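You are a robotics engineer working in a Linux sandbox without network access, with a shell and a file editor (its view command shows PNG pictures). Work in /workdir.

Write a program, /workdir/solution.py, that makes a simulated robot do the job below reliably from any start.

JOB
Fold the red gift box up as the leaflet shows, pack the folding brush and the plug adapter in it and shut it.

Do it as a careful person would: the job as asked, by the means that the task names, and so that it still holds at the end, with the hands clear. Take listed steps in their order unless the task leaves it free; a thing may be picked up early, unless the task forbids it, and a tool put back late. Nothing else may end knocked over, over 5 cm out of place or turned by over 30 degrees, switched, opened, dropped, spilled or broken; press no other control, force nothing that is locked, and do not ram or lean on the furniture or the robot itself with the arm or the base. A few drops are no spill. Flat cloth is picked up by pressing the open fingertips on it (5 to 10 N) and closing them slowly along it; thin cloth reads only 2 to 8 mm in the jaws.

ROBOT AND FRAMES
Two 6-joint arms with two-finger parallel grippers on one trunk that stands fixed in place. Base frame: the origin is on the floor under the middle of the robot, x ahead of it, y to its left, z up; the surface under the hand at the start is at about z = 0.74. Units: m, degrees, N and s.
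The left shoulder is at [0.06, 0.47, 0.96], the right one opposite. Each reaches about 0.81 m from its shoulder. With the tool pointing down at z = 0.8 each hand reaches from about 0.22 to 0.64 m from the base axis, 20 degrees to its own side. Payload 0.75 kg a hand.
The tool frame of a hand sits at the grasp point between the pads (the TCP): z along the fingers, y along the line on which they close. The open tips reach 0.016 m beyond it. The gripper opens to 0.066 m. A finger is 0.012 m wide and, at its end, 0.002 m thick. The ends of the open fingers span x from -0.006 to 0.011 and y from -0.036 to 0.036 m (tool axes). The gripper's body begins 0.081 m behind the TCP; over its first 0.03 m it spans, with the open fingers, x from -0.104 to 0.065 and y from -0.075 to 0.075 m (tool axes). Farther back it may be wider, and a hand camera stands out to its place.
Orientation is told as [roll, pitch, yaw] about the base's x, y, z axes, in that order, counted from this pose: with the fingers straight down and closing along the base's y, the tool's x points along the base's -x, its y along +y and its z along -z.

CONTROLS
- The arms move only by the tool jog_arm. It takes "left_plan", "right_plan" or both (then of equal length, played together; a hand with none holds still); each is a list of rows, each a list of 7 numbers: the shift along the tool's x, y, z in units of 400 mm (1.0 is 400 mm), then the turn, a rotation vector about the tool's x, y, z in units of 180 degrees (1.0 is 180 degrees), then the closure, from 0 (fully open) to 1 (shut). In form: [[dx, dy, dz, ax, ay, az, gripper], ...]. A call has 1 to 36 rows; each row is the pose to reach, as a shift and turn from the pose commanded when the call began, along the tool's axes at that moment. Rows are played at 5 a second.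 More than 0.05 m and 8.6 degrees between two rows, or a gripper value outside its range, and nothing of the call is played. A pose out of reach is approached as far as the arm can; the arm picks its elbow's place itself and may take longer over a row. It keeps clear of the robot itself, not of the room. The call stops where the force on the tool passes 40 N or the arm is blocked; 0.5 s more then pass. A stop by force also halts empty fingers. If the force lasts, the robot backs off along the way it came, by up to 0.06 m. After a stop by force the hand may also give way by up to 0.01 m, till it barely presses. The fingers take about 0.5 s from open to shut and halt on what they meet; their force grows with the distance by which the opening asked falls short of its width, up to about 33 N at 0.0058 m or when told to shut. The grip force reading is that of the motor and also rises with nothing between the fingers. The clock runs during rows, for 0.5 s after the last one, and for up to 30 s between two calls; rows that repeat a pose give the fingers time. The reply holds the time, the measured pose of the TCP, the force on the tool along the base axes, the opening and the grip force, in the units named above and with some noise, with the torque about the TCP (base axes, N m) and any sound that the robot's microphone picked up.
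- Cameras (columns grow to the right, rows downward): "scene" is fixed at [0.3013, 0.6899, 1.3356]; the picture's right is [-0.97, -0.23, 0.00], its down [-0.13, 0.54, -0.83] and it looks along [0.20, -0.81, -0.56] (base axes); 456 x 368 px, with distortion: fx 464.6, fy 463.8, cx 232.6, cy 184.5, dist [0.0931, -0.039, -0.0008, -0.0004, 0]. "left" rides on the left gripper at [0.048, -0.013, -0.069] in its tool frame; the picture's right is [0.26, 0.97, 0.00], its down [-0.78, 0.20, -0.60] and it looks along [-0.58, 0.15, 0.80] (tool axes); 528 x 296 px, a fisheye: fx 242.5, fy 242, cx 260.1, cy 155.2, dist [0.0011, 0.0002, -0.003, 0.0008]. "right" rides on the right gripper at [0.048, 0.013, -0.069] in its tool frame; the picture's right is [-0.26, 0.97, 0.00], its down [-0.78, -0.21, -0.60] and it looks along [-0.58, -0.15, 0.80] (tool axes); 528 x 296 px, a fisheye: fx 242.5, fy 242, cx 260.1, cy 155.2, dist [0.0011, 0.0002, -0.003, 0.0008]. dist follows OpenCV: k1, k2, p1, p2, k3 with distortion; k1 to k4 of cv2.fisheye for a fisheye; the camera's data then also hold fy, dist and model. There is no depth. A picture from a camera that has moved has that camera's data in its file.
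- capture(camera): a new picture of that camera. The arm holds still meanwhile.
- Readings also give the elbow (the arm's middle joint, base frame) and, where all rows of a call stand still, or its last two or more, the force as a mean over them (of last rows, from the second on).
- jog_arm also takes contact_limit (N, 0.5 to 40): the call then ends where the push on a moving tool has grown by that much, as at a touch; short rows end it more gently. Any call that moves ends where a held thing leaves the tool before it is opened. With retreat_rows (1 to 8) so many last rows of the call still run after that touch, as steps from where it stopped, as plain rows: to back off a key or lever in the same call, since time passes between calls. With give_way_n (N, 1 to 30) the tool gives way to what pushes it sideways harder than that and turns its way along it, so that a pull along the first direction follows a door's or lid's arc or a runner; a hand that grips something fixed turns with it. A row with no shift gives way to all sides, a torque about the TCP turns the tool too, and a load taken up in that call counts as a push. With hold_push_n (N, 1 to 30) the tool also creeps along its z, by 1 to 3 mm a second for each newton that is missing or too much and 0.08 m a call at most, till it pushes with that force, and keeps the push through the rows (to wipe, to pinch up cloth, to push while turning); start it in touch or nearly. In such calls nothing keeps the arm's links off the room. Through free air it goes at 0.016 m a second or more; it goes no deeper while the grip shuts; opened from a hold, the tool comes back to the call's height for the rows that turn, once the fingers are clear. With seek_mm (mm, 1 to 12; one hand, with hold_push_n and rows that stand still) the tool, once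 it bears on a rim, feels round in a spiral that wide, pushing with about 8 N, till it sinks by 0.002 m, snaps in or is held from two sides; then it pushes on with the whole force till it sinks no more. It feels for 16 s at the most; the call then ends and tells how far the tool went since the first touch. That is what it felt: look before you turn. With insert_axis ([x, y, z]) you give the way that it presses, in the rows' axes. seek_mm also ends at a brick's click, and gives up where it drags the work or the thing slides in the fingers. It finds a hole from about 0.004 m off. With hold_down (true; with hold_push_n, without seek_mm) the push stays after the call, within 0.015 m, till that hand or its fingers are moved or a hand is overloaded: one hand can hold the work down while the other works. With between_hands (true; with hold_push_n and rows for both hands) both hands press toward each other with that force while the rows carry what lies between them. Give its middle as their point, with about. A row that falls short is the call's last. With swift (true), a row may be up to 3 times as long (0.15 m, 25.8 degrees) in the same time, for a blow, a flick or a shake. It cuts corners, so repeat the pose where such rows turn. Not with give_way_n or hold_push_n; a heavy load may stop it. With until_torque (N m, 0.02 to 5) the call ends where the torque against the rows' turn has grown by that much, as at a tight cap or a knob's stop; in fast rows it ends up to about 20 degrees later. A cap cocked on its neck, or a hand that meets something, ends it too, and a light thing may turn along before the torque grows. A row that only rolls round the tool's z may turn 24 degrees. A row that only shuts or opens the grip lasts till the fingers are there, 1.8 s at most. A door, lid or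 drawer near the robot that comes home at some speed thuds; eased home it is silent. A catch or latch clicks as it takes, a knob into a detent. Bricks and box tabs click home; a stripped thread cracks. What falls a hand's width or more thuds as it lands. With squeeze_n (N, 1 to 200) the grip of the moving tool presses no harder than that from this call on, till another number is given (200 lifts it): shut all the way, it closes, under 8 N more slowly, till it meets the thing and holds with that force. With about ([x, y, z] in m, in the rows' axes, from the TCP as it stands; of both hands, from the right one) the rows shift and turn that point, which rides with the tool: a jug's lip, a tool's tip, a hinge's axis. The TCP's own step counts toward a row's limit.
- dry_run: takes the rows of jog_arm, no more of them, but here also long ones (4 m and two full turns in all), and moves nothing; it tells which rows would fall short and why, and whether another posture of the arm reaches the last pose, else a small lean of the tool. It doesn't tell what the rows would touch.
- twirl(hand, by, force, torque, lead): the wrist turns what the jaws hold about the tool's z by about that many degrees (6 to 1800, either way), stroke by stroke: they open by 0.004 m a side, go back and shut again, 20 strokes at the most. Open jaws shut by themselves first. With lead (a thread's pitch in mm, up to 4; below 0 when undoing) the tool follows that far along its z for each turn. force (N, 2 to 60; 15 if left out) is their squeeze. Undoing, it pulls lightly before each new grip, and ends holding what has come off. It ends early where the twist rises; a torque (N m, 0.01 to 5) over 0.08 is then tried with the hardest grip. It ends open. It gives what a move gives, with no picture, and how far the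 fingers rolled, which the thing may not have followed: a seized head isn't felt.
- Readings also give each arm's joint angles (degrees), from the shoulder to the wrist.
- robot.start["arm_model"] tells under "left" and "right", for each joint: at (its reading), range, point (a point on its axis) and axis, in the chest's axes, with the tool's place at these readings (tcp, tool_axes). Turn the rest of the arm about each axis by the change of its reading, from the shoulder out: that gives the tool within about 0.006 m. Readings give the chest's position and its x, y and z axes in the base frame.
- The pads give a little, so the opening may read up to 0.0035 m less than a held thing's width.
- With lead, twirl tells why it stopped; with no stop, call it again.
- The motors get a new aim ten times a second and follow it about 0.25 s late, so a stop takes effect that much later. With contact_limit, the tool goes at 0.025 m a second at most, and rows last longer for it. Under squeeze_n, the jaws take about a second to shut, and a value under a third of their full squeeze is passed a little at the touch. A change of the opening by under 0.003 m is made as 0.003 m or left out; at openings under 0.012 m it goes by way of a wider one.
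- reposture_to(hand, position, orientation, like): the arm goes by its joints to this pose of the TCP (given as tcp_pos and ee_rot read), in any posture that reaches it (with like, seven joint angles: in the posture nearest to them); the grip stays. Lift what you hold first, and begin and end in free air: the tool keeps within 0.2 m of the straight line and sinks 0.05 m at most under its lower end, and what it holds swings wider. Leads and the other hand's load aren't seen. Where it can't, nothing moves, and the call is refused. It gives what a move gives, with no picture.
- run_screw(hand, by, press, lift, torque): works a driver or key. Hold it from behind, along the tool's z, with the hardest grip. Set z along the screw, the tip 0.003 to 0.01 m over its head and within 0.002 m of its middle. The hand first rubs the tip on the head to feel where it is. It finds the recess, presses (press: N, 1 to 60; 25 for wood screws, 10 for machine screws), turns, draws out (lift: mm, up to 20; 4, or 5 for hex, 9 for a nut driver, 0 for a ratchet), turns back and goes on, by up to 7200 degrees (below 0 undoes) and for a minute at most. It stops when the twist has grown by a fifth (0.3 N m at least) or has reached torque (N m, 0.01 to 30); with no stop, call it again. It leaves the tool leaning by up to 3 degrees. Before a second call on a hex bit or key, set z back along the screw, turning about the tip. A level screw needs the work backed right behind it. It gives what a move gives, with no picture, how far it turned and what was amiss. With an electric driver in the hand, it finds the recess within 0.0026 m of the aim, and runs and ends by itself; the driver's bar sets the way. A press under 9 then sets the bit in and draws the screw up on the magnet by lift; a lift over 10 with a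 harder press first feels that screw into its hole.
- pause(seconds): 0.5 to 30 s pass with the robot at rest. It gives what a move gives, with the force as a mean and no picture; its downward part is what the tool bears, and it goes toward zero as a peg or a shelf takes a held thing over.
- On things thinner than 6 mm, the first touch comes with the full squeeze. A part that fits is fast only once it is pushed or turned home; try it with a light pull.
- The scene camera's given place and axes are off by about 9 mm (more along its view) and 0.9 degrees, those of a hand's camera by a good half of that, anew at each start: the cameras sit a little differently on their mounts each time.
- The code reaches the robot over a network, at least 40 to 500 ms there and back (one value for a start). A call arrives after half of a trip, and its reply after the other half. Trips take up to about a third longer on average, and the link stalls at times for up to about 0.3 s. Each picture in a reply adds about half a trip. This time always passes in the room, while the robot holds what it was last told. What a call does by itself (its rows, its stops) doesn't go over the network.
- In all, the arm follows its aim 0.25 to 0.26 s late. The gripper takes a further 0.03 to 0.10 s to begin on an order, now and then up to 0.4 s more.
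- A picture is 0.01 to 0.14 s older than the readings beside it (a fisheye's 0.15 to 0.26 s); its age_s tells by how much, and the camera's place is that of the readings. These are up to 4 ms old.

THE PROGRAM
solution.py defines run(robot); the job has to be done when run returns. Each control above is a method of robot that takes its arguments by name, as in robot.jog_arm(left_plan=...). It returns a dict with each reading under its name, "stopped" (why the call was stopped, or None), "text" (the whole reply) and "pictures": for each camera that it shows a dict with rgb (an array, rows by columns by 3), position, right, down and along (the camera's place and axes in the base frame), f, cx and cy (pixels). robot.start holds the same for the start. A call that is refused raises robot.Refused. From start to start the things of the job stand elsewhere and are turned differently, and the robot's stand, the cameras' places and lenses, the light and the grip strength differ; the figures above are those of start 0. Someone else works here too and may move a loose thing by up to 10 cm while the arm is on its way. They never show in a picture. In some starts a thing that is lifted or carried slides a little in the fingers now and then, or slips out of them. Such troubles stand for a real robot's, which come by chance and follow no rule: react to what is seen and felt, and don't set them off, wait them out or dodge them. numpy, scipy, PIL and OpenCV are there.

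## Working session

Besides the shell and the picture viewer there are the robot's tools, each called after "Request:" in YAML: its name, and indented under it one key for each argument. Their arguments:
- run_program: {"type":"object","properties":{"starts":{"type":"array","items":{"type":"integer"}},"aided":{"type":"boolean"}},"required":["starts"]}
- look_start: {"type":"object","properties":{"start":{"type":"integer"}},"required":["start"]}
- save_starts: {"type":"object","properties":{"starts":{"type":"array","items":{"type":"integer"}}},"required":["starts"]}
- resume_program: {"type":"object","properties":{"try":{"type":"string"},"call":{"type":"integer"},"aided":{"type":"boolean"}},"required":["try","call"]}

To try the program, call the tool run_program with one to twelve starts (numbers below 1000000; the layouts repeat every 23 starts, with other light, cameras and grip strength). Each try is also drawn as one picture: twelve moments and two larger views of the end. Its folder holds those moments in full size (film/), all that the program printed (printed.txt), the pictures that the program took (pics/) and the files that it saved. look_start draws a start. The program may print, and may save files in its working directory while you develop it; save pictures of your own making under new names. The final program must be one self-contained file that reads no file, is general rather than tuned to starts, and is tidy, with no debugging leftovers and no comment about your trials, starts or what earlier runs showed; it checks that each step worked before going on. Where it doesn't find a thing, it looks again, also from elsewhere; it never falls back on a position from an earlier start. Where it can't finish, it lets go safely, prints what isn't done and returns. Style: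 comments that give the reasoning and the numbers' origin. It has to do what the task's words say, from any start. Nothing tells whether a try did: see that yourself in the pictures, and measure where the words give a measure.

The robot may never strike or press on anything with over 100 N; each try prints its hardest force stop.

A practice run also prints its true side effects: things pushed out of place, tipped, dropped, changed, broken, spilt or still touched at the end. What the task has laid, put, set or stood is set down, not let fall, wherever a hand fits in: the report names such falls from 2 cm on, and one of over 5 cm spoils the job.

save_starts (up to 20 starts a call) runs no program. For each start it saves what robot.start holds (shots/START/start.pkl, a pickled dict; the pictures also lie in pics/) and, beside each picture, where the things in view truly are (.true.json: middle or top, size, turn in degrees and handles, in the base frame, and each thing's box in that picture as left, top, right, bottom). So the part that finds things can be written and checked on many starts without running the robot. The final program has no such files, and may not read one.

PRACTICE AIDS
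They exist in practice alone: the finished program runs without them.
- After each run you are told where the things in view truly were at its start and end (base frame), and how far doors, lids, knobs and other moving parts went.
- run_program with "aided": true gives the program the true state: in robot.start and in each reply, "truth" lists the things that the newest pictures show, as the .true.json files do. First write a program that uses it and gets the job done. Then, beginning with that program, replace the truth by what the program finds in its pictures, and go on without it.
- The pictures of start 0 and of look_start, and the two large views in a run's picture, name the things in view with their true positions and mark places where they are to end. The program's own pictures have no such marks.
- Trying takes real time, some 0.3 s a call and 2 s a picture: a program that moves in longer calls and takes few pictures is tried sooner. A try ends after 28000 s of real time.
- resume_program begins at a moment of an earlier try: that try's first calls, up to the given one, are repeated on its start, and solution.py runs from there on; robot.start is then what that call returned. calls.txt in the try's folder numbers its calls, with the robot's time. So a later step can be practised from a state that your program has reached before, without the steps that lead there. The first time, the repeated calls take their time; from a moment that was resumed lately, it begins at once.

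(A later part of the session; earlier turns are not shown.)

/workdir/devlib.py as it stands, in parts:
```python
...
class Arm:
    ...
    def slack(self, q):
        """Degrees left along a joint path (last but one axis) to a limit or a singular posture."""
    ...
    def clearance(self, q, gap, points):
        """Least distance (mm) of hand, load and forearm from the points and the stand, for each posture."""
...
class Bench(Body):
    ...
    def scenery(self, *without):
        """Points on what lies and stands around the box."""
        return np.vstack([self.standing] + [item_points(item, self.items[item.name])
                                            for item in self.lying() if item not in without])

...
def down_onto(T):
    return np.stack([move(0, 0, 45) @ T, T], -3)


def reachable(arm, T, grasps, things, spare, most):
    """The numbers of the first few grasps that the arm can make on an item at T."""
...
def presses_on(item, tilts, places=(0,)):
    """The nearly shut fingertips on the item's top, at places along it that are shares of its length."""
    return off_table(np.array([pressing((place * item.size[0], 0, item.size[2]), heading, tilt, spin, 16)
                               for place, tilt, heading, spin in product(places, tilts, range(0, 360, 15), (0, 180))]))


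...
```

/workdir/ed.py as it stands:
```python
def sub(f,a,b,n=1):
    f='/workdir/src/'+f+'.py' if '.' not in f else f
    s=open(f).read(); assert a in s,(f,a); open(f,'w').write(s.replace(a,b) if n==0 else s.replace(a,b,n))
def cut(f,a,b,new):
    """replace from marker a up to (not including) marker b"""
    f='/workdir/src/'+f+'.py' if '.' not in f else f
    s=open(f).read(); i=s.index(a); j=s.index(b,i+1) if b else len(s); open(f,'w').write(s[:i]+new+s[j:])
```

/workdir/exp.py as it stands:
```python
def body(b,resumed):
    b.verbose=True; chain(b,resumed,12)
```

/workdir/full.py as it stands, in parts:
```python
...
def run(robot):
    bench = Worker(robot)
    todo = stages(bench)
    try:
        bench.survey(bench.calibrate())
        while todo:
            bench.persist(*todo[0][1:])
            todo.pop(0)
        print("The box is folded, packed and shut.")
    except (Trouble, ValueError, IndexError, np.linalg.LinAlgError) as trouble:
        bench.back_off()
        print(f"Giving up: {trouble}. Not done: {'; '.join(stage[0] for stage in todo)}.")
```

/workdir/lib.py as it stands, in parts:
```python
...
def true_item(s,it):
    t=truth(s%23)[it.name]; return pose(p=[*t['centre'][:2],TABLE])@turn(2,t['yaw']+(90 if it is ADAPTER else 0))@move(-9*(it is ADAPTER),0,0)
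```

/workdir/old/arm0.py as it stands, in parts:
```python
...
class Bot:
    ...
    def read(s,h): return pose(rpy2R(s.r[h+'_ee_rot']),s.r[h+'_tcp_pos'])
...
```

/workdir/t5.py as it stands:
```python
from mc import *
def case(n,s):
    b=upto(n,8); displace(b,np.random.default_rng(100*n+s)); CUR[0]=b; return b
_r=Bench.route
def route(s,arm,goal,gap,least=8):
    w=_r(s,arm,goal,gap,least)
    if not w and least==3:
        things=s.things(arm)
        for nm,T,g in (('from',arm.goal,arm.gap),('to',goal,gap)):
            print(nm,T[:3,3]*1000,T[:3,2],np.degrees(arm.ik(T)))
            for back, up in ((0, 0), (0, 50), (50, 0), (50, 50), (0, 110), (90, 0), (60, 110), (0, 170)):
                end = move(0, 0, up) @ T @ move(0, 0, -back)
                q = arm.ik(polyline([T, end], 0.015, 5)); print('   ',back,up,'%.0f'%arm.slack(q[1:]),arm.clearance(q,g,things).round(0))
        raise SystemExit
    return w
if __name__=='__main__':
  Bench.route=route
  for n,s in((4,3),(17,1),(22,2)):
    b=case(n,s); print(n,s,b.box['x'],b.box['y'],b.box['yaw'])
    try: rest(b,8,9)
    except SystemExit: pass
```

```bash
cd /workdir; cat > t8.py <<'E'
from t5 import *
for n,s in ((10,6),(10,5),(10,8)):
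    b=case(n,s); it=BRUSH; T=b.items[it.name]; print(n,s,T[:3,3]*1000,'edge',b.edge,'box',b.box['x'],b.box['y'],b.box['yaw'], 'start',true_item(n,it)[:2,3])
    around=b.scenery(it); P=presses_on(it,(20,30,40,50,60),(0,-.3,.3))
    for arm in b.arms:
        J=arm.ik(down_onto(T@P)); sl=arm.slack(J); ok=np.flatnonzero(sl>3)
        print(arm.hand,len(ok),'best slack %.0f'%sl.max(),'clear',[round(arm.clearance(J[k],66,around).min()) for k in ok[:30]], len(reachable(arm,T,P,around,3,12)))
E
python t8.py; sed -n 1,60p src/room.py
```

```text
10 6 [645.43  69.   740.  ] edge -0.4 box 310.0 -10.000000000000064 6.897520163988021e-15 start [0.58 0.06]
left 49 best slack 22 clear [-15, -2, -15, -2, -13, -5, -14, -11, -10, -11, -8, -24, -7, -11, -9, -10, -4, -7, -6, 8, -1, 7, 3, -3, -8, -8, -6, -7, -11, -2] 2
right 0 best slack -99 clear [] 0
10 5 [665.33 108.33 740.  ] edge -0.4 box 310.0 -10.000000000000064 6.897520163988021e-15 start [0.58 0.06]
left 55 best slack 20 clear [-5, -13, -1, -14, -2, -15, -1, -14, -10, -11, -9, -10, -28, -28, -7, -12, -1, -14, -12, -11, -11, -11, -21, -7, -12, -8, -9, -8, -8, -1] 1
right 0 best slack -99 clear [] 0
10 8 [680.48  50.9  740.  ] edge -0.4 box 310.0 -10.000000000000064 6.897520163988021e-15 start [0.58 0.06]
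left 8 best slack 13 clear [-15, -2, -15, -10, -11, -8, -9, -12] 0
right 0 best slack -99 clear [] 0


# ---------------------------------------------------------------- the room

# The table seen from above, in cells of 4 mm.
CELL = 0.004
CELLS = np.stack(np.meshgrid(np.arange(0, 0.9, CELL), np.arange(-0.7, 0.7, CELL), TABLE, indexing="ij"), -1)[:, :, 0]


def mean_seen(values, extra=1e-6):
    """Mean over the views that saw something; `extra` more views are taken to have seen nothing there."""
    return np.nansum(values, 0) / (np.isfinite(values).sum(0) + extra)


def brightness(view):
    return np.log(view.rgb[..., 1:].mean(2) + 10)


def greenness(view):
    """0.07 to 0.25 on the green mat, over 0.45 on the brush, under 0.025 on the rest."""
    green = (view.rgb[..., 1] - view.rgb[..., 0]) / (view.rgb[..., 1] + 25)
    # The lightest things, table and paper, are white: what they show is the camera's cast.
    light = view.rgb.min(2)
    return green - np.clip(np.median(green[light >= np.percentile(light, 90)]), -0.1, 0.1)


def table_edge(views, box):
    """y of the table's right edge: the sharpest straight fall in brightness on that side of the box."""
    light = np.array([view.at(brightness(view), CELLS) for view in views])
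    falls = mean_seen(light[:, :, 2:] - light[:, :, :-2], 0.3)[int(0.25 / CELL):int(0.72 / CELL)]
    y = CELLS[0, 1:-1, 1]
    return y[np.argmax(np.median(falls, 0) * (y < box["y"] / 1000 - 0.05))]


def neighbour_heights(views):
    """Heights of what stands on the green mat next door: its cells that no picture shows green."""
    green = np.array([view.at(greenness(view), CELLS) for view in views])
    card = mean_seen([view.at(view.vote, CELLS) for view in views]) > 0.3
    mat = (green > 0.047) & (green < 0.35)
    mostly = mean_seen(np.where(np.isfinite(green), mat, np.nan)) > 0.5
    count, _, boxes, _ = cv2.connectedComponentsWithStats(cv2.morphologyEx(mostly.astype(np.uint8), cv2.MORPH_OPEN,
                                                                           np.ones((3, 3))))
    heights = np.zeros(CELLS.shape[:2])
    boxes = boxes[1:][boxes[1:, 4] * CELL ** 2 > 0.004]
    if len(boxes):
        column, row = boxes[:, :2].min(0) + 3
        # The pegs along its side are under 0.055 m high; farther in stands a bowl of 0.11 m.
        heights[row:, column:] = 0.055
        heights[row + 15:, column + 32:] = 0.12
        bare = (mat.sum(0) >= 2) | mostly | card
        heights *= cv2.morphologyEx(np.uint8(~bare), cv2.MORPH_OPEN, np.ones((3, 3))) | (heights > 0.1)
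    return heights


def cells_of(points):
    index = ((points[..., :2] - CELLS[0, 0, :2]) / CELL + 0.5).astype(int)
    return tuple(np.moveaxis(np.clip(index, 0, np.subtract(CELLS.shape[:2], 1)), -1, 0))


def distance_map(points):
```

```bash
cd /workdir; cat fk.sh; (sh fk.sh >/dev/null 2>&1 &) ; cat src/geo.py src/shape.py src/box.py; wc full.py
```

```text
cd /workdir; export OMP_NUM_THREADS=1 OPENBLAS_NUM_THREADS=1
echo "${@:-$(seq 0 22)}" | tr ' ' '\n' | xargs -P2 -n1 python3 fake.py 2>&1 | sort -n > f1.txt
import re
from collections import namedtuple
from itertools import islice, product

import cv2
import numpy as np
from scipy.optimize import least_squares
from scipy.spatial.transform import Rotation

# ---------------------------------------------------------------- geometry
# Poses are 4x4 matrices in metres; most helpers also take stacks of them.

X, Y, Z = np.eye(3)
TABLE = 0.74


def mm(*values):
    return np.array(values, float) / 1000


def unit(v):
    return np.asarray(v, float) / np.linalg.norm(v, axis=-1, keepdims=True)


def pose(R=np.eye(3), p=(0, 0, 0)):
    R, p = np.asarray(R, float), np.asarray(p, float)
    T = np.zeros(np.broadcast_shapes(R.shape[:-2], p.shape[:-1]) + (4, 4))
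    T[..., :3, :3], T[..., :3, 3], T[..., 3, 3] = R, p, 1
    return T


def rotation(v):
    return cv2.Rodrigues(np.asarray(v, float))[0]


def rotvec(R):
    return Rotation.from_matrix(R).as_rotvec()


def about(axis, radians):
    """Turn about coordinate axis 0, 1 or 2."""
    c, s = np.cos(radians), np.sin(radians)
    i, j = (axis + 1) % 3, (axis + 2) % 3
    T = np.zeros(np.shape(c) + (4, 4))
    T[..., axis, axis] = T[..., 3, 3] = 1
    T[..., i, i], T[..., j, j], T[..., j, i], T[..., i, j] = c, c, s, -s
    return T


def turn(axis, degrees):
    return about(axis, np.radians(degrees))


def move(*millimetres):
    return pose(p=np.stack(np.broadcast_arrays(*millimetres), -1) / 1000)


def twist(v):
    return pose(rotation(v[:3]), v[3:6])


def inv(T):
    Rt = np.swapaxes(T[..., :3, :3], -1, -2)
    return pose(Rt, -(Rt @ T[..., :3, 3:])[..., 0])


def apply(T, points):
    points = np.asarray(points, float)
    moved = points @ np.swapaxes(T[..., :3, :3], -1, -2)
    return moved + (T[..., None, :3, 3] if points.ndim > 1 else T[..., :3, 3])


def between(A, B, t):
    R = A[:3, :3] @ rotation(t * rotvec(A[:3, :3].T @ B[:3, :3]))
    return pose(R, A[:3, 3] + t * (B[:3, 3] - A[:3, 3]))


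def apart(A, B):
    """Distance (m) and angle (degrees) between two poses."""
    cos = (np.sum(A[:3, :3] * B[:3, :3]) - 1) / 2
    return np.linalg.norm(B[:3, 3] - A[:3, 3]), np.degrees(np.arccos(np.clip(cos, -1, 1)))


def polyline(poses, step, degrees):
    """The poses, with straight pieces filled in between them."""
    out = [poses[0]]
    for A, B in zip(poses, poses[1:]):
        d, a = apart(A, B)
        n = int(max(1, np.ceil(d / step), np.ceil(a / degrees)))
        out += [between(A, B, k / n) for k in range(1, n + 1)]
    return np.array(out)


def wrap(degrees):
    return (degrees + 180) % 360 - 180


def camera_pose(pic):
    u, _, vt = np.linalg.svd(np.array([pic["right"], pic["down"], pic["along"]], float).T)
    return pose(u @ vt, pic["position"])


def project(pic, points):
    """Pixels of points given in the camera's frame."""
    k = pic["dist"]
    x, y, z = np.moveaxis(np.asarray(points, float), -1, 0)
    if pic["model"] == "fisheye":
        r = np.hypot(x, y) + 1e-12
        t = np.minimum(np.arctan2(r, z), 1.7)
        d = t * np.polyval([k[3], k[2], k[1], k[0], 1], t * t) / r
        u, v = x * d, y * d
    else:
        x, y = x / np.maximum(z, 1e-3), y / np.maximum(z, 1e-3)
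        r2 = np.minimum(x * x + y * y, 1.5)
        d = np.polyval([k[4], k[1], k[0], 1], r2)
        u = x * d + 2 * k[2] * x * y + k[3] * (r2 + 2 * x * x)
        v = y * d + k[2] * (r2 + 2 * y * y) + 2 * k[3] * x * y
    return np.stack([pic["f"] * u + pic["cx"], pic["fy"] * v + pic["cy"]], -1)


def sample(image, uv):
    uv = uv.astype(np.float32)
    return cv2.remap(image, uv[..., 0], uv[..., 1], cv2.INTER_LINEAR, borderMode=cv2.BORDER_REPLICATE)


def steps(keys, count):
    """Rows of numbers, with `count` even steps from each to the next."""
    return np.vstack([np.linspace(a, b, count + 1)[1:] for a, b in zip(keys, keys[1:])])


# ---------------------------------------------------------- the hand's shape
# In the tool frame, in mm, from the robot's data and its outline in the scene camera.
# The fingers are pyramids that end at z = 16. The blocks (lowest and highest corner) are
# the rail, the motor and the two camera brackets.

BLOCKS = np.array([[(-32, -76, -100), (30, 76, -71)], [(-40, -28, -230), (28, 28, -100)],
                   [(-115, -24, -135), (-40, 24, -95)], [(30, -24, -92), (62, 24, -70)]], float)
FINGERTIP = move(-3, 0, -16)      # from the middle of the fingers' ends to the TCP
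STAND = 0.18, 0.845               # the robot keeps its hands out of x and z both below these


def lattice(low, high, step):
    """Points (m) on the edges of a block (mm)."""
    ticks = [np.linspace(a, b, int(np.ceil((b - a) / step)) + 1) for a, b in zip(low, high)]
    grid = np.stack(np.meshgrid(*ticks), -1).reshape(-1, 3)
    return grid[((grid == low) | (grid == high)).sum(1) >= 2] / 1000


BLOCK_POINTS = [lattice(*block, 20) for block in BLOCKS]
STAND_PARTS = [lattice((0, y, 760), (160, y + 100, 820), 40) for y in range(-500, 500, 100)]
LINK_POINTS = lattice((-35, -35, 0), (35, 35, 300), 35)


def hand_parts(gap):
    """Points that span the two fingers and the blocks."""
    back = np.array([0, 22, 44, 66, 87.0])
    w = np.minimum(back, 66)
    finger = np.vstack([np.c_[3 - 0.05 * w + side * (6 + 0.33 * w), gap / 2 + outer * (2 + 0.38 * w), 16 - back]
                        for side in (1, -1) for outer in (0, 1)]) / 1000
    return [finger, finger * (1, -1, 1), *BLOCK_POINTS]


def hand_points(gap):
    return np.vstack(hand_parts(gap))


def block(a, b, c):
    """Distance from a block, given how far a point lies outside of it along each axis."""
    outside = np.sqrt(np.maximum(a, 0) ** 2 + np.maximum(b, 0) ** 2 + np.maximum(c, 0) ** 2)
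    return outside + np.minimum(np.maximum(np.maximum(a, b), c), 0)


def hand_distance(T, gap, points):
    """Least distance (mm, below 0 inside) of the points from the hand, for each of its poses."""
    x, y, z = np.moveaxis(apply(inv(T), points).astype(np.float32) * 1000, -1, 0)
    w, y = np.clip(16 - z, 0, 66), np.abs(y)
    out = y - np.asarray(gap)[..., None] / 2
    d = block(0.95 * (np.abs(x - 3 + 0.05 * w) - 6 - 0.33 * w), np.maximum(-out, 0.93 * (out - 2 - 0.38 * w)),
              np.maximum(z - 16, -71 - z))
    for (x0, _, z0), (x1, y1, z1) in BLOCKS:
        d = np.minimum(d, block(np.maximum(x0 - x, x - x1), y - y1, np.maximum(z0 - z, z - z1)))
    return d.min(-1, initial=999)


# ----------------------------------------------------------------- the box
# The box's frame has its origin on the table under the middle of the base and +y toward
# the lid. Sizes are in mm, measured on pictures of the flat blank.

CARD = 3.0
Panel = namedtuple("Panel", "parent heading distance corners")


def blank_panels():
    """Each panel hangs on a crease that lies `distance` from the origin, toward `heading`."""
    def whole(*half):
        return np.array(half + tuple((-x, y) for x, y in half[::-1]), float)

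    panels = {
        "base": Panel(None, 0, 0, whole((91.5, -66.5), (91.5, 66.5))),
        "front": Panel("base", -90, 66.5, whole((92, -123.5), (92, -66.5))),
        "rim": Panel("front", -90, 123.5, whole((88.8, -130.5), (89, -123.5))),
        "inner": Panel("rim", -90, 130.5, whole((33, -187), (34.5, -190), (65, -190), (66.5, -187),
                                                (86.5, -187), (88.8, -130.5))),
        "back": Panel("base", 90, 66.5, whole((92, 66.5), (92, 123.8))),
        "lid": Panel("back", 90, 123.8, whole((88, 123.8), (88, 246.6))),
        "flap": Panel("lid", 90, 246.6, whole((82, 246.6), (70.5, 295))),
    }
    side = np.array([(91.5, -63.2), (148.5, -63.2), (148.5, 63.2), (91.5, 63.2)])
    ear = np.array([(94.5, 63.2), (146.5, 63.2), (146.5, 104.3), (137, 122.5), (94.5, 122.5)])
    wing = np.array([(87, 128.3), (96, 130), (107, 137), (117, 148), (127, 163), (137, 182), (137, 221.5),
                     (87, 239.8)])
    for name, k, heading in (("right", 1, 0), ("left", -1, 180)):
        panels[f"{name}_side"] = Panel("base", heading, 91.5, side * (k, 1))
        panels[f"{name}_front_ear"] = Panel(f"{name}_side", -90, 63.2, ear * (k, -1))
        panels[f"{name}_back_ear"] = Panel(f"{name}_side", 90, 63.2, ear * (k, 1))
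        panels[f"{name}_wing"] = Panel("lid", heading, 87, wing * (k, 1))
    return panels


PANELS = blank_panels()
SIDES, EARS, WINGS = ([name for name in PANELS if name.endswith(kind)] for kind in ("side", "ear", "wing"))
CREASES = {name: turn(2, p.heading) @ move(p.distance, 0, CARD / 2) for name, p in PANELS.items()}


def family(name):
    """A panel and all that hang on it."""
    return [name] + [other for child, panel in PANELS.items() if panel.parent == name for other in family(child)]


def border(corners, step):
    """Points along a polygon, with the direction in which it goes on from each."""
    points, ways = [], []
    for a, b in zip(corners, np.roll(corners, -1, 0)):
        n = int(np.ceil(np.linalg.norm(b - a) / step))
        points += list(np.linspace(a, b, n, endpoint=False))
        ways += [unit(b - a)] * n
    return np.array(points), np.array(ways)


def face(corners, step=12):
    """Points (m) all over a panel, in the middle of the card."""
    ticks = [np.arange(a + step / 2, b - step / 3, step) for a, b in zip(corners.min(0), corners.max(0))]
    grid = np.stack(np.meshgrid(*ticks), -1).reshape(-1, 2)
    inside = [cv2.pointPolygonTest(corners.astype(np.float32), p.tolist(), False) > 0 for p in grid]
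    flat = np.vstack([border(corners, 8)[0], grid[np.array(inside, bool)]])
    return np.c_[flat, np.full(len(flat), CARD / 2)] / 1000


FACES = {name: face(panel.corners) for name, panel in PANELS.items()}


class Box(dict):
    """The box's place (x, y in mm, yaw) and the angles of its creases; arrays give stacks of poses."""

    def __missing__(self, name):
        return 0.0

    def but(self, **changes):
        return Box(self, **changes)

    def at(self, T):
        return self.but(x=1000 * T[0, 3], y=1000 * T[1, 3], yaw=np.degrees(np.arctan2(T[1, 0], T[0, 0])))

    @property
    def pose(self):
        return move(self["x"], self["y"], 1000 * TABLE) @ turn(2, self["yaw"])

    @property
    def locked(self):
        """Whether the inner wall's tabs are home: without them the front wall sinks back to 57 degrees."""
        return self["front"] > 84

    def frames(self):
        """For each panel the motion that takes it from the flat blank to its place in the box's frame."""
        frames = {"base": np.eye(4)}
        for name, panel in list(PANELS.items())[1:]:
            frames[name] = frames[panel.parent] @ CREASES[name] @ turn(1, -self[name]) @ inv(CREASES[name])
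        return frames

    def point(self, name, *flat):
        return apply(self.frames()[name], mm(*flat))

    def hinge(self, name):
        """Frame on the parent's inner face at a crease: x out across it, y along it, z up."""
        return self.frames()[PANELS[name].parent] @ CREASES[name] @ move(0, 0, CARD / 2)

    def points(self, names=PANELS):
        frames = self.frames()
        return np.vstack([apply(frames[name], FACES[name]) for name in names] + [np.zeros((0, 3))])


FLAT = Box()
  2453  15689 119299 full.py
```

```bash
cd /workdir; cat src/fold.py
```

```text
# ----------------------------------------------------------------- folding
# A crease that is held for 5 s keeps about 0.63 of its bend beyond 8 degrees, so all
# that has to stay up by itself is bent well past its place.

SET = 25                          # rows that make those 5 s
LOW = -1.4                        # the roll at which, as the wrist gives, both fingertips bear: on card and on the table
SPINS = 1, -1                     # which finger is the inner one
# A panel's length out from its crease, and the places along the crease where it can be taken (mm).
SPANS = {"right_side": (57, (0, -40, 40)), "left_side": (57, (0, -40, 40)), "right_wing": (50, (202,)),
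         "left_wing": (50, (-202,)), "flap": (48.4, (0, -15, 15))}
BASE_PLACES = list(product((-25, 0, 25), (0, 15, 30, 45)))
TABS = 2
END_PLACES = [(0, 165), (0, 210), (0, -155)]


class Spot(namedtuple("Spot", "name spin along")):
    """A place and way round to take a panel that lies on the table."""

    def at(self, roll, gap, out=-3, up=0):
        return straddle(FLAT.hinge(self.name), roll, gap, self.spin, out, self.along, up)

    @property
    def pinch(self):
        return self.at(0, CARD, -CARD / 2)

    @property
    def poses(self):
        """The extremes of levering it up."""
        return self.at(*np.transpose([(0, 66, -3, 65), (-4, 66, -3, 0), (25, 60, -3, 0), (48, 66, -3, 0),
                                      (48, 45, -3, 0), (0, 4, -3, 0)]))


def spots(*names):
    return [Spot(name, spin, along) for name in names for along in SPANS[name][1] for spin in SPINS]


def rest_angle(bend):
    return 0.63 * (bend - 8)


def span_of(box, name):
    """How far a panel reaches out from its crease, and how high (mm)."""
    angle = np.radians(box[name])
    return SPANS[name][0] * np.cos(angle) + CARD * np.sin(angle), SPANS[name][0] * np.sin(angle)


def stroke(bench, arm, spot, gap, inset, pull):
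    """Bend a panel up that lies too low for a finger to get under it.

    One fingertip presses inside the crease while the other clamps the far edge, and the hand
    rolls up about the first. Both hold by friction alone, of about half their force. So the
    hand presses hard, squeezes little, and pulls inward, which loads the edge but not the tip.
    """
    name, at = spot.name, spot.at
    bench.anchor(arm, at(LOW, gap, -inset))
    bench.work(arm, *at(np.linspace(LOW, 20, 9), gap, -inset), push=pull - 21 * Z)
    # If the fingers have closed in, the edge has slipped off or the panel stands up already.
    top = 48 if arm.gap > gap - 12 else 20
    # By now the crease has broken, and takes less force.
    bench.work(arm, *at(np.linspace(20, top, 10), gap, -inset), push=pull - 16 * Z, hold=SET - 5)
    if arm.gap > 1:
        beyond = np.degrees(np.arccos(np.clip((arm.gap - 0.6 * inset + 1) / SPANS[name][0], 0, 1)))
        bench.expect(**{name: max(rest_angle(top + beyond - 4), bench.box[name])})
    # The fingers open faster than the arm rises, so it stops pressing first.
    bench.work(arm, at(top, gap, -inset, 2), gap=min(arm.gap + 3, 66), hold=2)
    bench.work(arm, at(top, 66, -inset, 3), gap=66, hold=3)
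    # The fingertip may have dug into the card and would lift it; rolling back on the table levers it out.
    bench.work(arm, *at(np.linspace(top, 2, 8), 66, -inset), push=8)
    bench.leave(arm, bench.box.pose @ at(0, 66, -inset, 65))
    bench.look()


def stand_up(bench, arm, spot):
    """Get a panel upright and pinched at its root.

    From about 30 degrees on, its edge slides up the pad, and shutting the fingers is enough.
    """
    name, at = spot.name, spot.at
    for _ in range(6):
        pull = -3.5 * (bench.box.pose @ FLAT.hinge(name))[:3, 0]
        span, height = span_of(bench.box, name)
        steep = bench.box[name] > 38
        inset = 5 if steep else min((66 - span) / 2, 8)
        wide = min(span + 16, 66)
        bench.approach(arm, at(LOW, wide, -inset, 25 + height), wide)
        bench.work(arm, at(LOW, wide, -inset), step=0.008)
        bench.go(arm, arm.goal, push=16 if steep else 21, hold=1)
        bench.expect(**{name: bench.box[name]})
        if steep:
            break
        gap = bench.grip(arm, bench.box.pose @ at(LOW, span + inset - 0.5, -inset), 6, push=pull - 21 * Z, least=span - 6)
        if gap < 1.2:
            raise Trouble("the edge was missed")
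        if gap < span - 1 - height / 6:
            break
        stroke(bench, arm, spot, gap, inset, pull)
    else:
        raise Trouble("the panel did not come up")
    for gap in np.linspace(min(span, arm.gap - 6), 8, 4)[:4 * (arm.gap > 14)]:
        bench.work(arm, at(0, gap, -4), gap=gap, push=16, hold=1, squeeze_n=12)
    if not 1.2 < bench.grip(arm, bench.box.pose @ spot.pinch, 12, push=3) < 8:
        raise Trouble("the panel did not stand up between the fingers")
    bench.anchor(arm, spot.pinch)


def raise_panel(bench, names):
    """Stand a side or a wing up and lean it in by 45 degrees."""
    arm, spot, _ = bench.station([Way(spot, spot.poses, 66, rising=family(spot.name)) for spot in spots(*names)])
    stand_up(bench, arm, spot)
    bench.expect(**{spot.name: 72})
    bench.work(arm, *spot.at(np.linspace(0, 45, 10), CARD, -CARD / 2, 4), push=2, hold=SET)
    bench.work(arm, spot.at(0, CARD, -3, 2))
    bench.release(arm, 50, bench.box.pose @ spot.at(0, 50, -8, 2))
    bench.leave(arm, bench.box.pose @ spot.at(0, 50, -8, 65))


def overbend_side(bench, names):
    """Push a side over to 152 degrees with one pad, 47 mm from the crease: then it stays upright."""
    def at(name, spin, angle):
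        x, _, z = np.moveaxis(1000 * apply(turn(1, -np.asarray(angle)), mm(47, 0, -CARD / 2)), -1, 0)
        return straddle(bench.box.hinge(name), 0, 40, spin, x - 40, 0, z - CARD / 2)

    ways = [Way((name, spin), np.array([move(0, 0, 35) @ at(name, spin, 45), *at(name, spin, (45, 90, 152))]), 40)
            for name, spin in product(names, SPINS)]
    arm, (name, spin), hold = bench.station(ways, holds([bench.box], END_PLACES, 40))
    bench.hold(bench.other(arm), hold, 6)
    start = bench.box[name] - 14
    bench.approach(arm, move(0, 0, 35) @ at(name, spin, start), 40)
    bench.expect(**{name: 89}, **{ear: -14 for ear in EARS if PANELS[ear].parent == name})
    bench.work(arm, *at(name, spin, np.linspace(start, 135, 11)))
    down = (bench.box.pose @ bench.box.hinge(name) @ turn(1, -152))[:3, 2]
    bench.work(arm, at(name, spin, 152), push=12 * down, step=0.003, hold=SET + 5)
    bench.work(arm, *at(name, spin, np.linspace(135, 75, 8)))
    bench.leave(arm)
    bench.leave(bench.other(arm))


def on_ear(box, name, spin, depth):
    """A pinch on an ear from above, 38 mm from its crease and `depth` below its top."""
    x, y = np.sign(PANELS[name].corners[0])
    axes = np.transpose([-x * spin * Y, spin * Z, -x * X])
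    return box.frames()[name] @ move(x * (146.5 - depth), y * (63.2 + 38), CARD / 2) @ pose(axes) @ FINGERTIP


def fold_ear(bench, names):
    """Swing an ear in to 150 degrees."""
    def at(name, spin, angle, side=88):
        return on_ear(bench.box.but(**{PANELS[name].parent: side, name: angle}), name, spin, 13)

    ways = [Way((name, spin), np.array([move(0, 0, 30) @ at(name, spin, -14), *at(name, spin, np.linspace(-14, 150, 8)),
                                        move(0, 0, 35) @ at(name, spin, 90)]), 26)
            for name, spin in product(names, SPINS)]
    arm, (name, spin), hold = bench.station(ways, holds([bench.box], END_PLACES, 40))
    bench.hold(bench.other(arm), hold, 6)
    start = bench.box[name]
    first = at(name, spin, start, bench.box[PANELS[name].parent])
    bench.approach(arm, move(0, 0, 30) @ first, 30)
    bench.work(arm, first, step=0.008)
    if not 1.2 < bench.grip(arm, arm.goal, 8) < 6:
        raise Trouble("the ear was missed")
    bench.expect(**{name: 89})
    bench.work(arm, *at(name, spin, np.linspace(start, 150, 22)), push=1, hold=SET)
    bench.work(arm, *at(name, spin, np.linspace(150, 90, 8)), push=1)
    bench.release(arm, 20)
    bench.leave(arm)
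    bench.leave(bench.other(arm))


def crease_front(bench, _):
    """Tip the box forward by a front ear, so that the table bends the front wall.

    Levering it up like the sides would break the inner wall's crease first; a broken crease
    takes all further bend, and the wall would then jam on the floor instead of rolling over.
    """
    def tipped(angle):
        return CREASES["front"] @ turn(1, angle) @ inv(CREASES["front"])

    def at(name, spin):
        return on_ear(bench.box, name, spin, 30)

    top = 45
    swept = apply(tipped(np.linspace(10, top, 6)), bench.box.points(family("back"))).reshape(-1, 3)

    def clear(name, spin):
        return lambda arm, frame: arm.clearance(arm.ik(frame @ tipped(top) @ at(name, spin)), CARD, apply(frame, swept)) > 15

    ways = [Way((name, spin), np.array([move(0, 0, 45) @ at(name, spin), *tipped(np.linspace(0, top, 4)) @ at(name, spin)]),
                20, rising=PANELS, suits=clear(name, spin))
            for name, spin in product(("right_front_ear", "left_front_ear"), SPINS)]
    arm, choice, _ = bench.station(ways)
    bench.park(bench.other(arm))
    bench.approach(arm, move(0, 0, 45) @ at(*choice), 24)
    bench.work(arm, at(*choice), step=0.008)
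    if not 1.2 < bench.grip(arm, arm.goal, 25) < 6:
        raise Trouble("the ear was missed")
    bench.expect(front=rest_angle(top))
    bench.work(arm, *tipped(np.linspace(0, top, 16)) @ at(*choice), push=4, hold=SET)
    bench.work(arm, *tipped(np.linspace(top, 0, 16)) @ at(*choice), push=2)
    bench.release(arm, 24)
    bench.leave(arm, move(0, 0, 45) @ arm.goal)


# Rolling the inner wall over: angles of front, rim and inner wall; the hand's roll; the outer
# finger's distance from the front wall; the inner finger's place on the inner wall.
ROLL_OVER = np.array([(62, 0, 0, 28, 50, 36), (88, 20, 8, 28, 35, 36), (84, 66, 10, 28, 10, 42),
                      (84, 83, 15, 25, 4, 44), (86, 90, 25, 14, 3, 45), (88, 95, 35, 0, 3, 47),
                      (88, 95, 50, 0, 4, 49), (88, 95, 64, 0, 4, 50)], float)
# The same after a try in vain, from when the front wall has been pushed upright.
ROLL_AGAIN = np.array([(90, 50, 42, 32, 0, 44), (90, 62, 50, 18, 0, 45), (90, 78, 58, 4, 0, 47),
                       (89, 90, 68, 0, 1, 50)], float)


def cupping(box, spin, keys):
    """One finger behind the front wall and the other on the inner wall's back. Gives poses and gaps."""
    front, rim, inner, roll, free, reach = keys.T
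    frames = box.but(front=front, rim=rim, inner=inner).frames()
    tip = frames["inner"] @ move(0, -PANELS["inner"].distance - reach, 0)
    height = 1000 * (inv(frames["front"]) @ tip)[:, 2, 3]
    gaps = np.minimum(64, (height + free) / np.cos(np.radians(roll - 90 + front)))
    return straddle(pose(p=tip[:, :3, 3]) @ turn(2, -90), -roll, gaps, spin), gaps


def across_front(spin, gap, along=0, up=9):
    """The outer fingertip at the foot of the front wall, the other `gap` farther in."""
    return straddle(move(along, gap - 70, up) @ turn(2, -90), 0, gap, spin)


def scooping(spin, front, gap):
    """The flat front wall's far edge on a pad, 20 mm from the fingertip, with the hand leaning out."""
    edge = Box(front=front).frames()["inner"] @ move(0, -187, 0)
    return straddle(pose(p=edge[..., :3, 3]) @ turn(2, -90), -28, gap, spin) @ move(0, 0, 20)


def hooking(spin, front):
    """The outer fingertip low behind a leaning front wall, the other high over the inner wall."""
    roll, y = 45 - max(front - 45, 0) / 4, -68 - 72 * np.cos(np.radians(front))
    return straddle(move(0, y, 30) @ turn(0, roll) @ move(0, 64, 0) @ turn(0, -roll) @ turn(2, -90), -roll, 64, spin)


def roll_inner_wall(bench, _):
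    """Raise the front wall and roll the inner wall over the ears.

    A try in vain leaves the inner wall hooked over and its creases too soft to draw the front
    wall up; then the outer finger has to push that wall up, and the holder has to stay longer.
    """
    def entry(spin):
        if hooked:
            return [hooking(spin, box["front"]) @ move(0, 0, -60), hooking(spin, box["front"])]
        return move(0, -10, [30, 0]) @ scooping(spin, start, 4)

    box = bench.box
    start, hooked = np.clip(box["front"] - 5, 14, 50), box["rim"] + box["inner"] > 60
    keys = ROLL_AGAIN if hooked else ROLL_OVER
    ways = [Way(spin, np.array([*entry(spin), *cupping(box, spin, keys)[0], across_front(spin, 9),
                                across_front(spin, 30, up=80)]), 64, slice(6), family("front")) for spin in SPINS]
    states = [box.but(front=front, rim=rim, inner=inner + 5) for front, rim, inner, *_ in steps(keys[1:4], 2)]
    arm, spin, hold = bench.station(ways, holds(states, BASE_PLACES, 10))
    bench.hold(bench.other(arm), hold, 18 if hooked else 12)
    bench.approach(arm, entry(spin)[0], 64 if hooked else 4)
    bench.work(arm, entry(spin)[1])
    inward = 7 * hooked * bench.box.pose[:3, 1]
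    if hooked:
        bench.work(arm, hooking(spin, 90), step=0.005, push=inward)
    else:
        bench.expect(front=rest_angle(58))
        bench.work(arm, *scooping(spin, np.linspace(start, 50, 8), 4))
        bench.work(arm, scooping(spin, 58, 50), gap=50, hold=2)
    for k in range(len(keys) - 1):
        bench.expect(**{name: max(box[name], rest_angle(bend)) for name, bend in zip(family("front"), keys[k + 1])})
        poses, gaps = cupping(box, spin, np.linspace(keys[k], keys[k + 1], 7)[1:])
        bench.play(arm, arm.ik(bench.box.pose @ poses), gap=gaps, hold=2, push=inward - 3 * (k > 1) * Z)
        if k == 2:                # the wall is now between the fingers, and needs the holder's room
            bench.leave(bench.other(arm))
            bench.park(bench.other(arm))
    press_home(bench, arm, spin)


def press_home(bench, arm, spin, along=0):
    """Shut the fingers on the double wall, which slides the tabs over their slots, and press them in."""
    for gap in (30, 25, 20, 16, 12.5):
        bench.work(arm, across_front(spin, gap, along), gap=gap, step=0.004, hold=2)
    # The tabs scrape over the floor, which takes the whole squeeze; easing it lets the wall slip up the pad.
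    for _ in range(4):
        if bench.grip(arm, bench.box.pose @ across_front(spin, 9, along), 40, least=10) < 11:
            break
        bench.go(arm, arm.goal, gap=arm.gap + 4, hold=2)
    if not 6 < arm.gap < 11:
        raise Trouble("the inner wall did not come to the front wall")
    bench.expect(inner=rest_angle(108))
    for up, force in ((8, 8), (7, 14), (6, 19), (5, 23), (4, 27)):
        if bench.clicks < TABS:
            bench.work(arm, across_front(spin, 9, along, up), push=force, step=0.002, hold=3)
    if bench.clicks:
        bench.expect(front=90, rim=82, inner=98)
    bench.work(arm, across_front(spin, 9, along), hold=2)
    bench.release(arm, 26)
    bench.leave(arm, move(0, 0, 75) @ arm.goal)


def press_tabs(bench, _):
    """Take the double wall anew, if possible at another place, when a tab has not clicked."""
    places = np.random.default_rng(round(bench.reply["time_s"])).permutation([-45, 0, 45])[:2]
    ways = [Way((spin, along), np.array([across_front(spin, 44, along, up) for up in (80, 9)]), 44)
            for spin, along in product(SPINS, places)]
    arm, (spin, along), _ = bench.station(ways)
    bench.approach(arm, move(0, -5, 0) @ across_front(spin, 44, along, 80), 44)
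    bench.work(arm, move(0, -5, 0) @ across_front(spin, 44, along))
    press_home(bench, arm, spin, along)


def swung(crease, grip, angle, roll, outward=0.0):
    """A pinch with its fingertips carried round a crease by `angle`, but the hand rolled by only `roll`."""
    axis = FLAT.hinge(crease) @ move(0, 0, -CARD / 2)
    tips = inv(axis) @ grip @ inv(FINGERTIP)
    place = apply(turn(1, -angle) @ move(outward, 0, 0), tips[:3, 3])
    return axis @ pose(p=place) @ turn(1, -roll) @ pose(tips[:3, :3]) @ FINGERTIP


def raise_back(bench, _):
    """Stand the flap up and lift lid and back wall by it; the lid's own crease stays flat."""
    def at(spot, angle, roll=0.0):
        return swung("back", spot.pinch, angle, roll, np.minimum(angle / 3, 3))

    ways = [Way(spot, np.array([*spot.poses, *at(spot, np.linspace(0, 95, 6)),
                                at(spot, 42, 52), at(spot, 44, 15) @ move(0, 0, -60)]), CARD, slice(6, None),
                family("back")) for spot in spots("flap")]
    states = [bench.box.but(back=back, lid=8, flap=0) for back in (0, 70, 82, 94)]
    arm, spot, hold = bench.station(ways, holds(states, BASE_PLACES, 10))
    stand_up(bench, arm, spot)
    bench.hold(bench.other(arm), hold, 8)
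    bench.expect(flap=52, back=40, lid=2)
    bench.work(arm, *at(spot, np.linspace(0, 94, 30)), hold=SET)
    # On the way up the flap was bent back, so it is set again on the way down.
    bench.work(arm, *at(spot, np.linspace(94, 55, 10)), *at(spot, *np.linspace((55, 0), (42, 52), 12).T), hold=SET)
    bench.work(arm, *at(spot, 44, np.linspace(48, 15, 6)))
    bench.release(arm, 40)
    bench.leave(arm, arm.goal @ move(0, 0, -60))
    bench.leave(bench.other(arm))
```

```bash
cd /workdir; python - <<'E'
from ed import *
sub('geo','import re\nfrom collections','''"""Fold the red gift box as its leaflet shows, pack the folding brush and the plug adapter, and shut it.

The flat blank first serves as a target to calibrate both arms and their cameras. From then on a
model of the box is fitted to the hands' pictures after every step: it tells where the box is
and how each crease stands, and so whether the step worked or has to be repeated.
"""
import re
from collections''')
sub('main','''    except (Trouble, ValueError, IndexError, np.linalg.LinAlgError) as trouble:
''','''    except Exception as trouble:  # whatever has gone wrong, the hands must let go
''')
E
sh mk.sh exp.py; cat mk.sh; python -m pyflakes full.py 2>&1 | head; awk 'length>120{print FILENAME": "FNR": "length}' src/*.py | wc -l;  awk 'length>120{print FILENAME": "FNR": "length}' src/*.py; python - <<'E'
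import ast,re
s=open('/workdir/full.py').read(); t=ast.parse(s)
names=set()
for n in ast.walk(t):
    if isinstance(n,(ast.FunctionDef,ast.ClassDef)): names.add(n.name)
    if isinstance(n,ast.Name) and isinstance(n.ctx,ast.Store): names.add(n.id)
    if isinstance(n,ast.arg): names.add(n.arg)
    if isinstance(n,ast.Attribute) and isinstance(n.ctx,ast.Store): names.add(n.attr)
print([n for n in names if len(re.findall(r'\b%s\b'%n,s))<2])
# unused locals
for f in ast.walk(t):
    if isinstance(f,ast.FunctionDef):
        st={n.id for n in ast.walk(f) if isinstance(n,ast.Name) and isinstance(n.ctx,ast.Store)}|{a.arg for a in f.args.args}
        ld={n.id for n in ast.walk(f) if isinstance(n,ast.Name) and isinstance(n.ctx,ast.Load)}
        u=st-ld-{'_','self'}
        if u: print(f.name,u)
E
cat src/items.py
```

```text
cd /workdir; FILES=""; for f in geo shape arm box vision calibrate room items bench station fold pack shut main; do [ -f src/$f.py ] && FILES="$FILES src/$f.py"; done
cat $FILES > full.py
cat full.py devrun.py "$@" > devlib.py
python3 -c "import ast;ast.parse(open('devlib.py').read())"
cat > solution.py <<'F'
import sys,shutil
sys.path.insert(0,'/workdir'); sys.dont_write_bytecode=True
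shutil.copy('/workdir/devlib.py','devlib_used.py')
import devlib
def run(robot): devlib.run(robot)
F
python3.13: No module named pyflakes
12
src/bench.py: 149: 125
src/fold.py: 8: 121
src/fold.py: 93: 122
src/fold.py: 187: 125
src/fold.py: 189: 124
src/items.py: 42: 128
src/pack.py: 58: 124
src/station.py: 131: 127
src/station.py: 163: 123
src/station.py: 220: 126
src/vision.py: 170: 123
src/vision.py: 187: 122
['__missing__', 'wait']
neighbour_heights {'count'}
__missing__ {'name'}


# ---------------------------------------------------------- seeing the items
# An item's frame stands on the table under the middle of its body, x along it. It is found by
# its colour and by probes: pairs of places on either side of an edge, of which the inner one
# must be lighter or greener (sign 1), darker (-1) or just different (0).

GLARE = np.log(255)               # brightness of an overexposed patch, which hides edges
CONTRAST = 0.15                   # a step that counts as a clear edge
Item = namedtuple("Item", "name size reach quarters channel coloured probes least")


def tealness(view):
    return np.maximum(greenness(view) - 0.2, 0)


def paleness(view):
    """The weakest colour's share of the strongest: over 0.75 on white in any cast, under 0.5 on card and brush."""
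    return (view.rgb.min(2) + 10) / (view.rgb.max(2) + 10)


def face_probes(middle, u, v, sign, share=0.8):
    """Probes (place, way out, face's normal, sign) round a face with half sides u and v."""
    normal = unit(np.cross(u, v))
    return [(middle + k * a + t * b, k * unit(a), normal, sign)
            for a, b in ((u, v), (v, u)) for k in (1, -1)
            for t in np.linspace(-share, share, 2 + int(np.linalg.norm(b) / 8))]


def probe_table(*groups):
    """The probes' columns, and which of them belong to each group."""
    numbers = np.repeat(range(len(groups)), [len(group) for group in groups])
    return [np.array(column, float) for column in zip(*sum(groups, []))] + [np.eye(len(groups))[numbers]]


def adapter(size, prongs, printed):
    """Its top is lighter than all around it. Its prongs and two lines of print tell which way it lies."""
    u, v, w = np.diag(size) / 2
    faces = (u, v), (v, -u), (-u, -v), (-v, u)
    groups = [face_probes(2 * w, u, v, 1),
              [probe for out, along in faces for probe in face_probes(out + w, along, w, 0, 0.6)],
              [(w + x * X + k * (prongs + 2 * j * Y), k * j * Y, Z, 0) for x in (29, 33, 37) for k in (-1, 1) for j in (-1, 1)],
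              [(2 * w + (7 * k, y, 0), 1.5 * k * X, Z, -2) for y in range(-12, 13, 3) for k in (-1, 1)]]
    return Item("plug adapter", size, 41, range(4), brightness, lambda view: paleness(view) > 0.6,
                probe_table(*groups[:3 + printed]), 0.52)


# Sizes in mm from the pictures; `reach` is along x, prongs included; `quarters` are the turns to
# tell apart; `least` is a score between what the item gets and what other things do.
ADAPTER = adapter((45.5, 37.5, 22), 9 * Y, True)
BRUSH = Item("folding brush", (96, 41, 20), 48, range(1), tealness, lambda view: tealness(view) > 0.1,
             probe_table(face_probes(20 * Z, 47.5 * X, 19.5 * Y, 1, 0.6)), 0.38)
ITEMS = BRUSH, ADAPTER
# How each lies at first, and how else after a fall: upside down, which hardly changes the brush, or on a side.
KINDS = {BRUSH.name: [BRUSH],
         ADAPTER.name: [ADAPTER, adapter((45.5, 37.5, 22), 9 * Y, False), adapter((45.5, 22, 37.5), 9 * Z, False)]}


def item_points(item, T):
    """Points on the item's top."""
    back, half = -item.size[0] / 2, item.size[1] / 2
    corners = np.array([(back, -half), (item.reach, -half), (item.reach, half), (back, half)])
    return apply(T, face(corners) + (item.size[2] - CARD / 2) / 1000 * Z)


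def nearness(view, points):
    """A picture counts by how large things appear in it."""
    return (0.3 / np.linalg.norm(points - view.camera[:3, 3], axis=-1)) ** 2


def item_scores(item, views, images, T, width):
    """How well the item fits at each pose (0 to 1), with probes that reach `width` mm to either side."""
    place, way, normal, sign, groups = item.probes
    inner, outer = (apply(T, (place + k * width * way) / 1000) for k in (-1, 1))
    total, weights = 0, 0
    for view, image in zip(views, images):
        inside, outside = view.at(image, inner), view.at(image, outer)
        step = np.tanh(np.where(sign, sign * (inside - outside), np.abs(inside - outside)) / CONTRAST)
        facing = np.maximum(unit(apply(inv(T), view.camera[:3, 3])) @ normal.T, 0)
        weight = np.isfinite(step) * facing * nearness(view, T[:, None, :3, 3])
        weight[np.minimum(inside, outside) > GLARE] *= 0.3
        total, weights = total + np.nan_to_num(weight * step), weights + weight
    # Every group of probes has to fit, so they are joined by their geometric mean.
    return np.exp(np.log(np.maximum(total @ groups / ((weights + 0.05) @ groups), 0.02)).mean(1))


def likely_poses(item, views, images, allowed):
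    """The allowed places where, seen from above, there is most of a step on all sides of the item's top."""
    rows, columns = np.nonzero(allowed)
    tops = np.float32([view.at(image, CELLS + item.size[2] / 1000 * Z) for view, image in zip(views, images)])
    near = np.float32([nearness(view, CELLS[rows, columns]) for view in views])
    slopes = np.stack(np.gradient(tops, axis=(1, 2)), -1)
    best, yaws = np.zeros(CELLS.shape[:2], np.float32), np.zeros(CELLS.shape[:2])
    for yaw in range(0, 180, 15):
        R, sides = turn(2, yaw)[:2, :2], []
        for axis in (0, 1):
            steps = np.tanh(2 * slopes @ np.float32(R[:, axis]) / CONTRAST)
            for k in (1, -1):
                places = [k * R[:, axis] * item.size[axis] + t * R[:, 1 - axis] * item.size[1 - axis]
                          for t in (-0.6, 0, 0.6)]
                side = np.mean([np.roll(steps, -np.round(p / 2000 / CELL).astype(int), (1, 2))[:, rows, columns]
                                for p in places], 0)
                sides.append(-k * np.nansum(near * side, 0) / (np.sum(near * np.isfinite(side), 0) + 0.3))
        score = np.mean(sides, 0) + np.min(sides, 0)
        better = score > best[rows, columns]
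        best[rows[better], columns[better]], yaws[rows[better], columns[better]] = score[better], yaw
    peaks = np.nonzero((best == cv2.dilate(best, np.ones((9, 9)))) & (best > 0))
    return (pose(p=CELLS[peaks]) @ turn(2, yaws[peaks]))[np.argsort(-best[peaks])[:5]]


def find_item(item, views, allowed):
    """The item's best pose on the allowed cells, and its score."""
    images, colours = ([np.float32(measure(view)) for view in views] for measure in (item.channel, item.coloured))
    x, y, yaw = np.array(list(product(range(-2, 3), repeat=3))).T
    found = [(0, np.eye(4))]
    for T, quarter in product(likely_poses(item, views, images, allowed), item.quarters):
        T = T @ turn(2, 90 * quarter)
        for shift, angle, width in ((3, 10, 3), (1.5, 4, 2.5), (0.7, 1.5, 2)):
            tried = T @ move(shift * x, shift * y, 0) @ turn(2, angle * yaw)
            scores = item_scores(item, views, images, tried, width)
            T = tried[scores.argmax()]
        top = apply(T, np.c_[x * item.size[0] / 6, y * item.size[1] / 6, 0 * x + item.size[2]][None, ::5] / 1000)
        shares = np.array([view.at(colour, top) for view, colour in zip(views, colours)])
        found.append((scores.max() * min(1.5 * np.nansum(shares) / (np.isfinite(shares).sum() + 1), 1), T))
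    score, T = max(found, key=lambda pair: pair[0])
    return T, score
```

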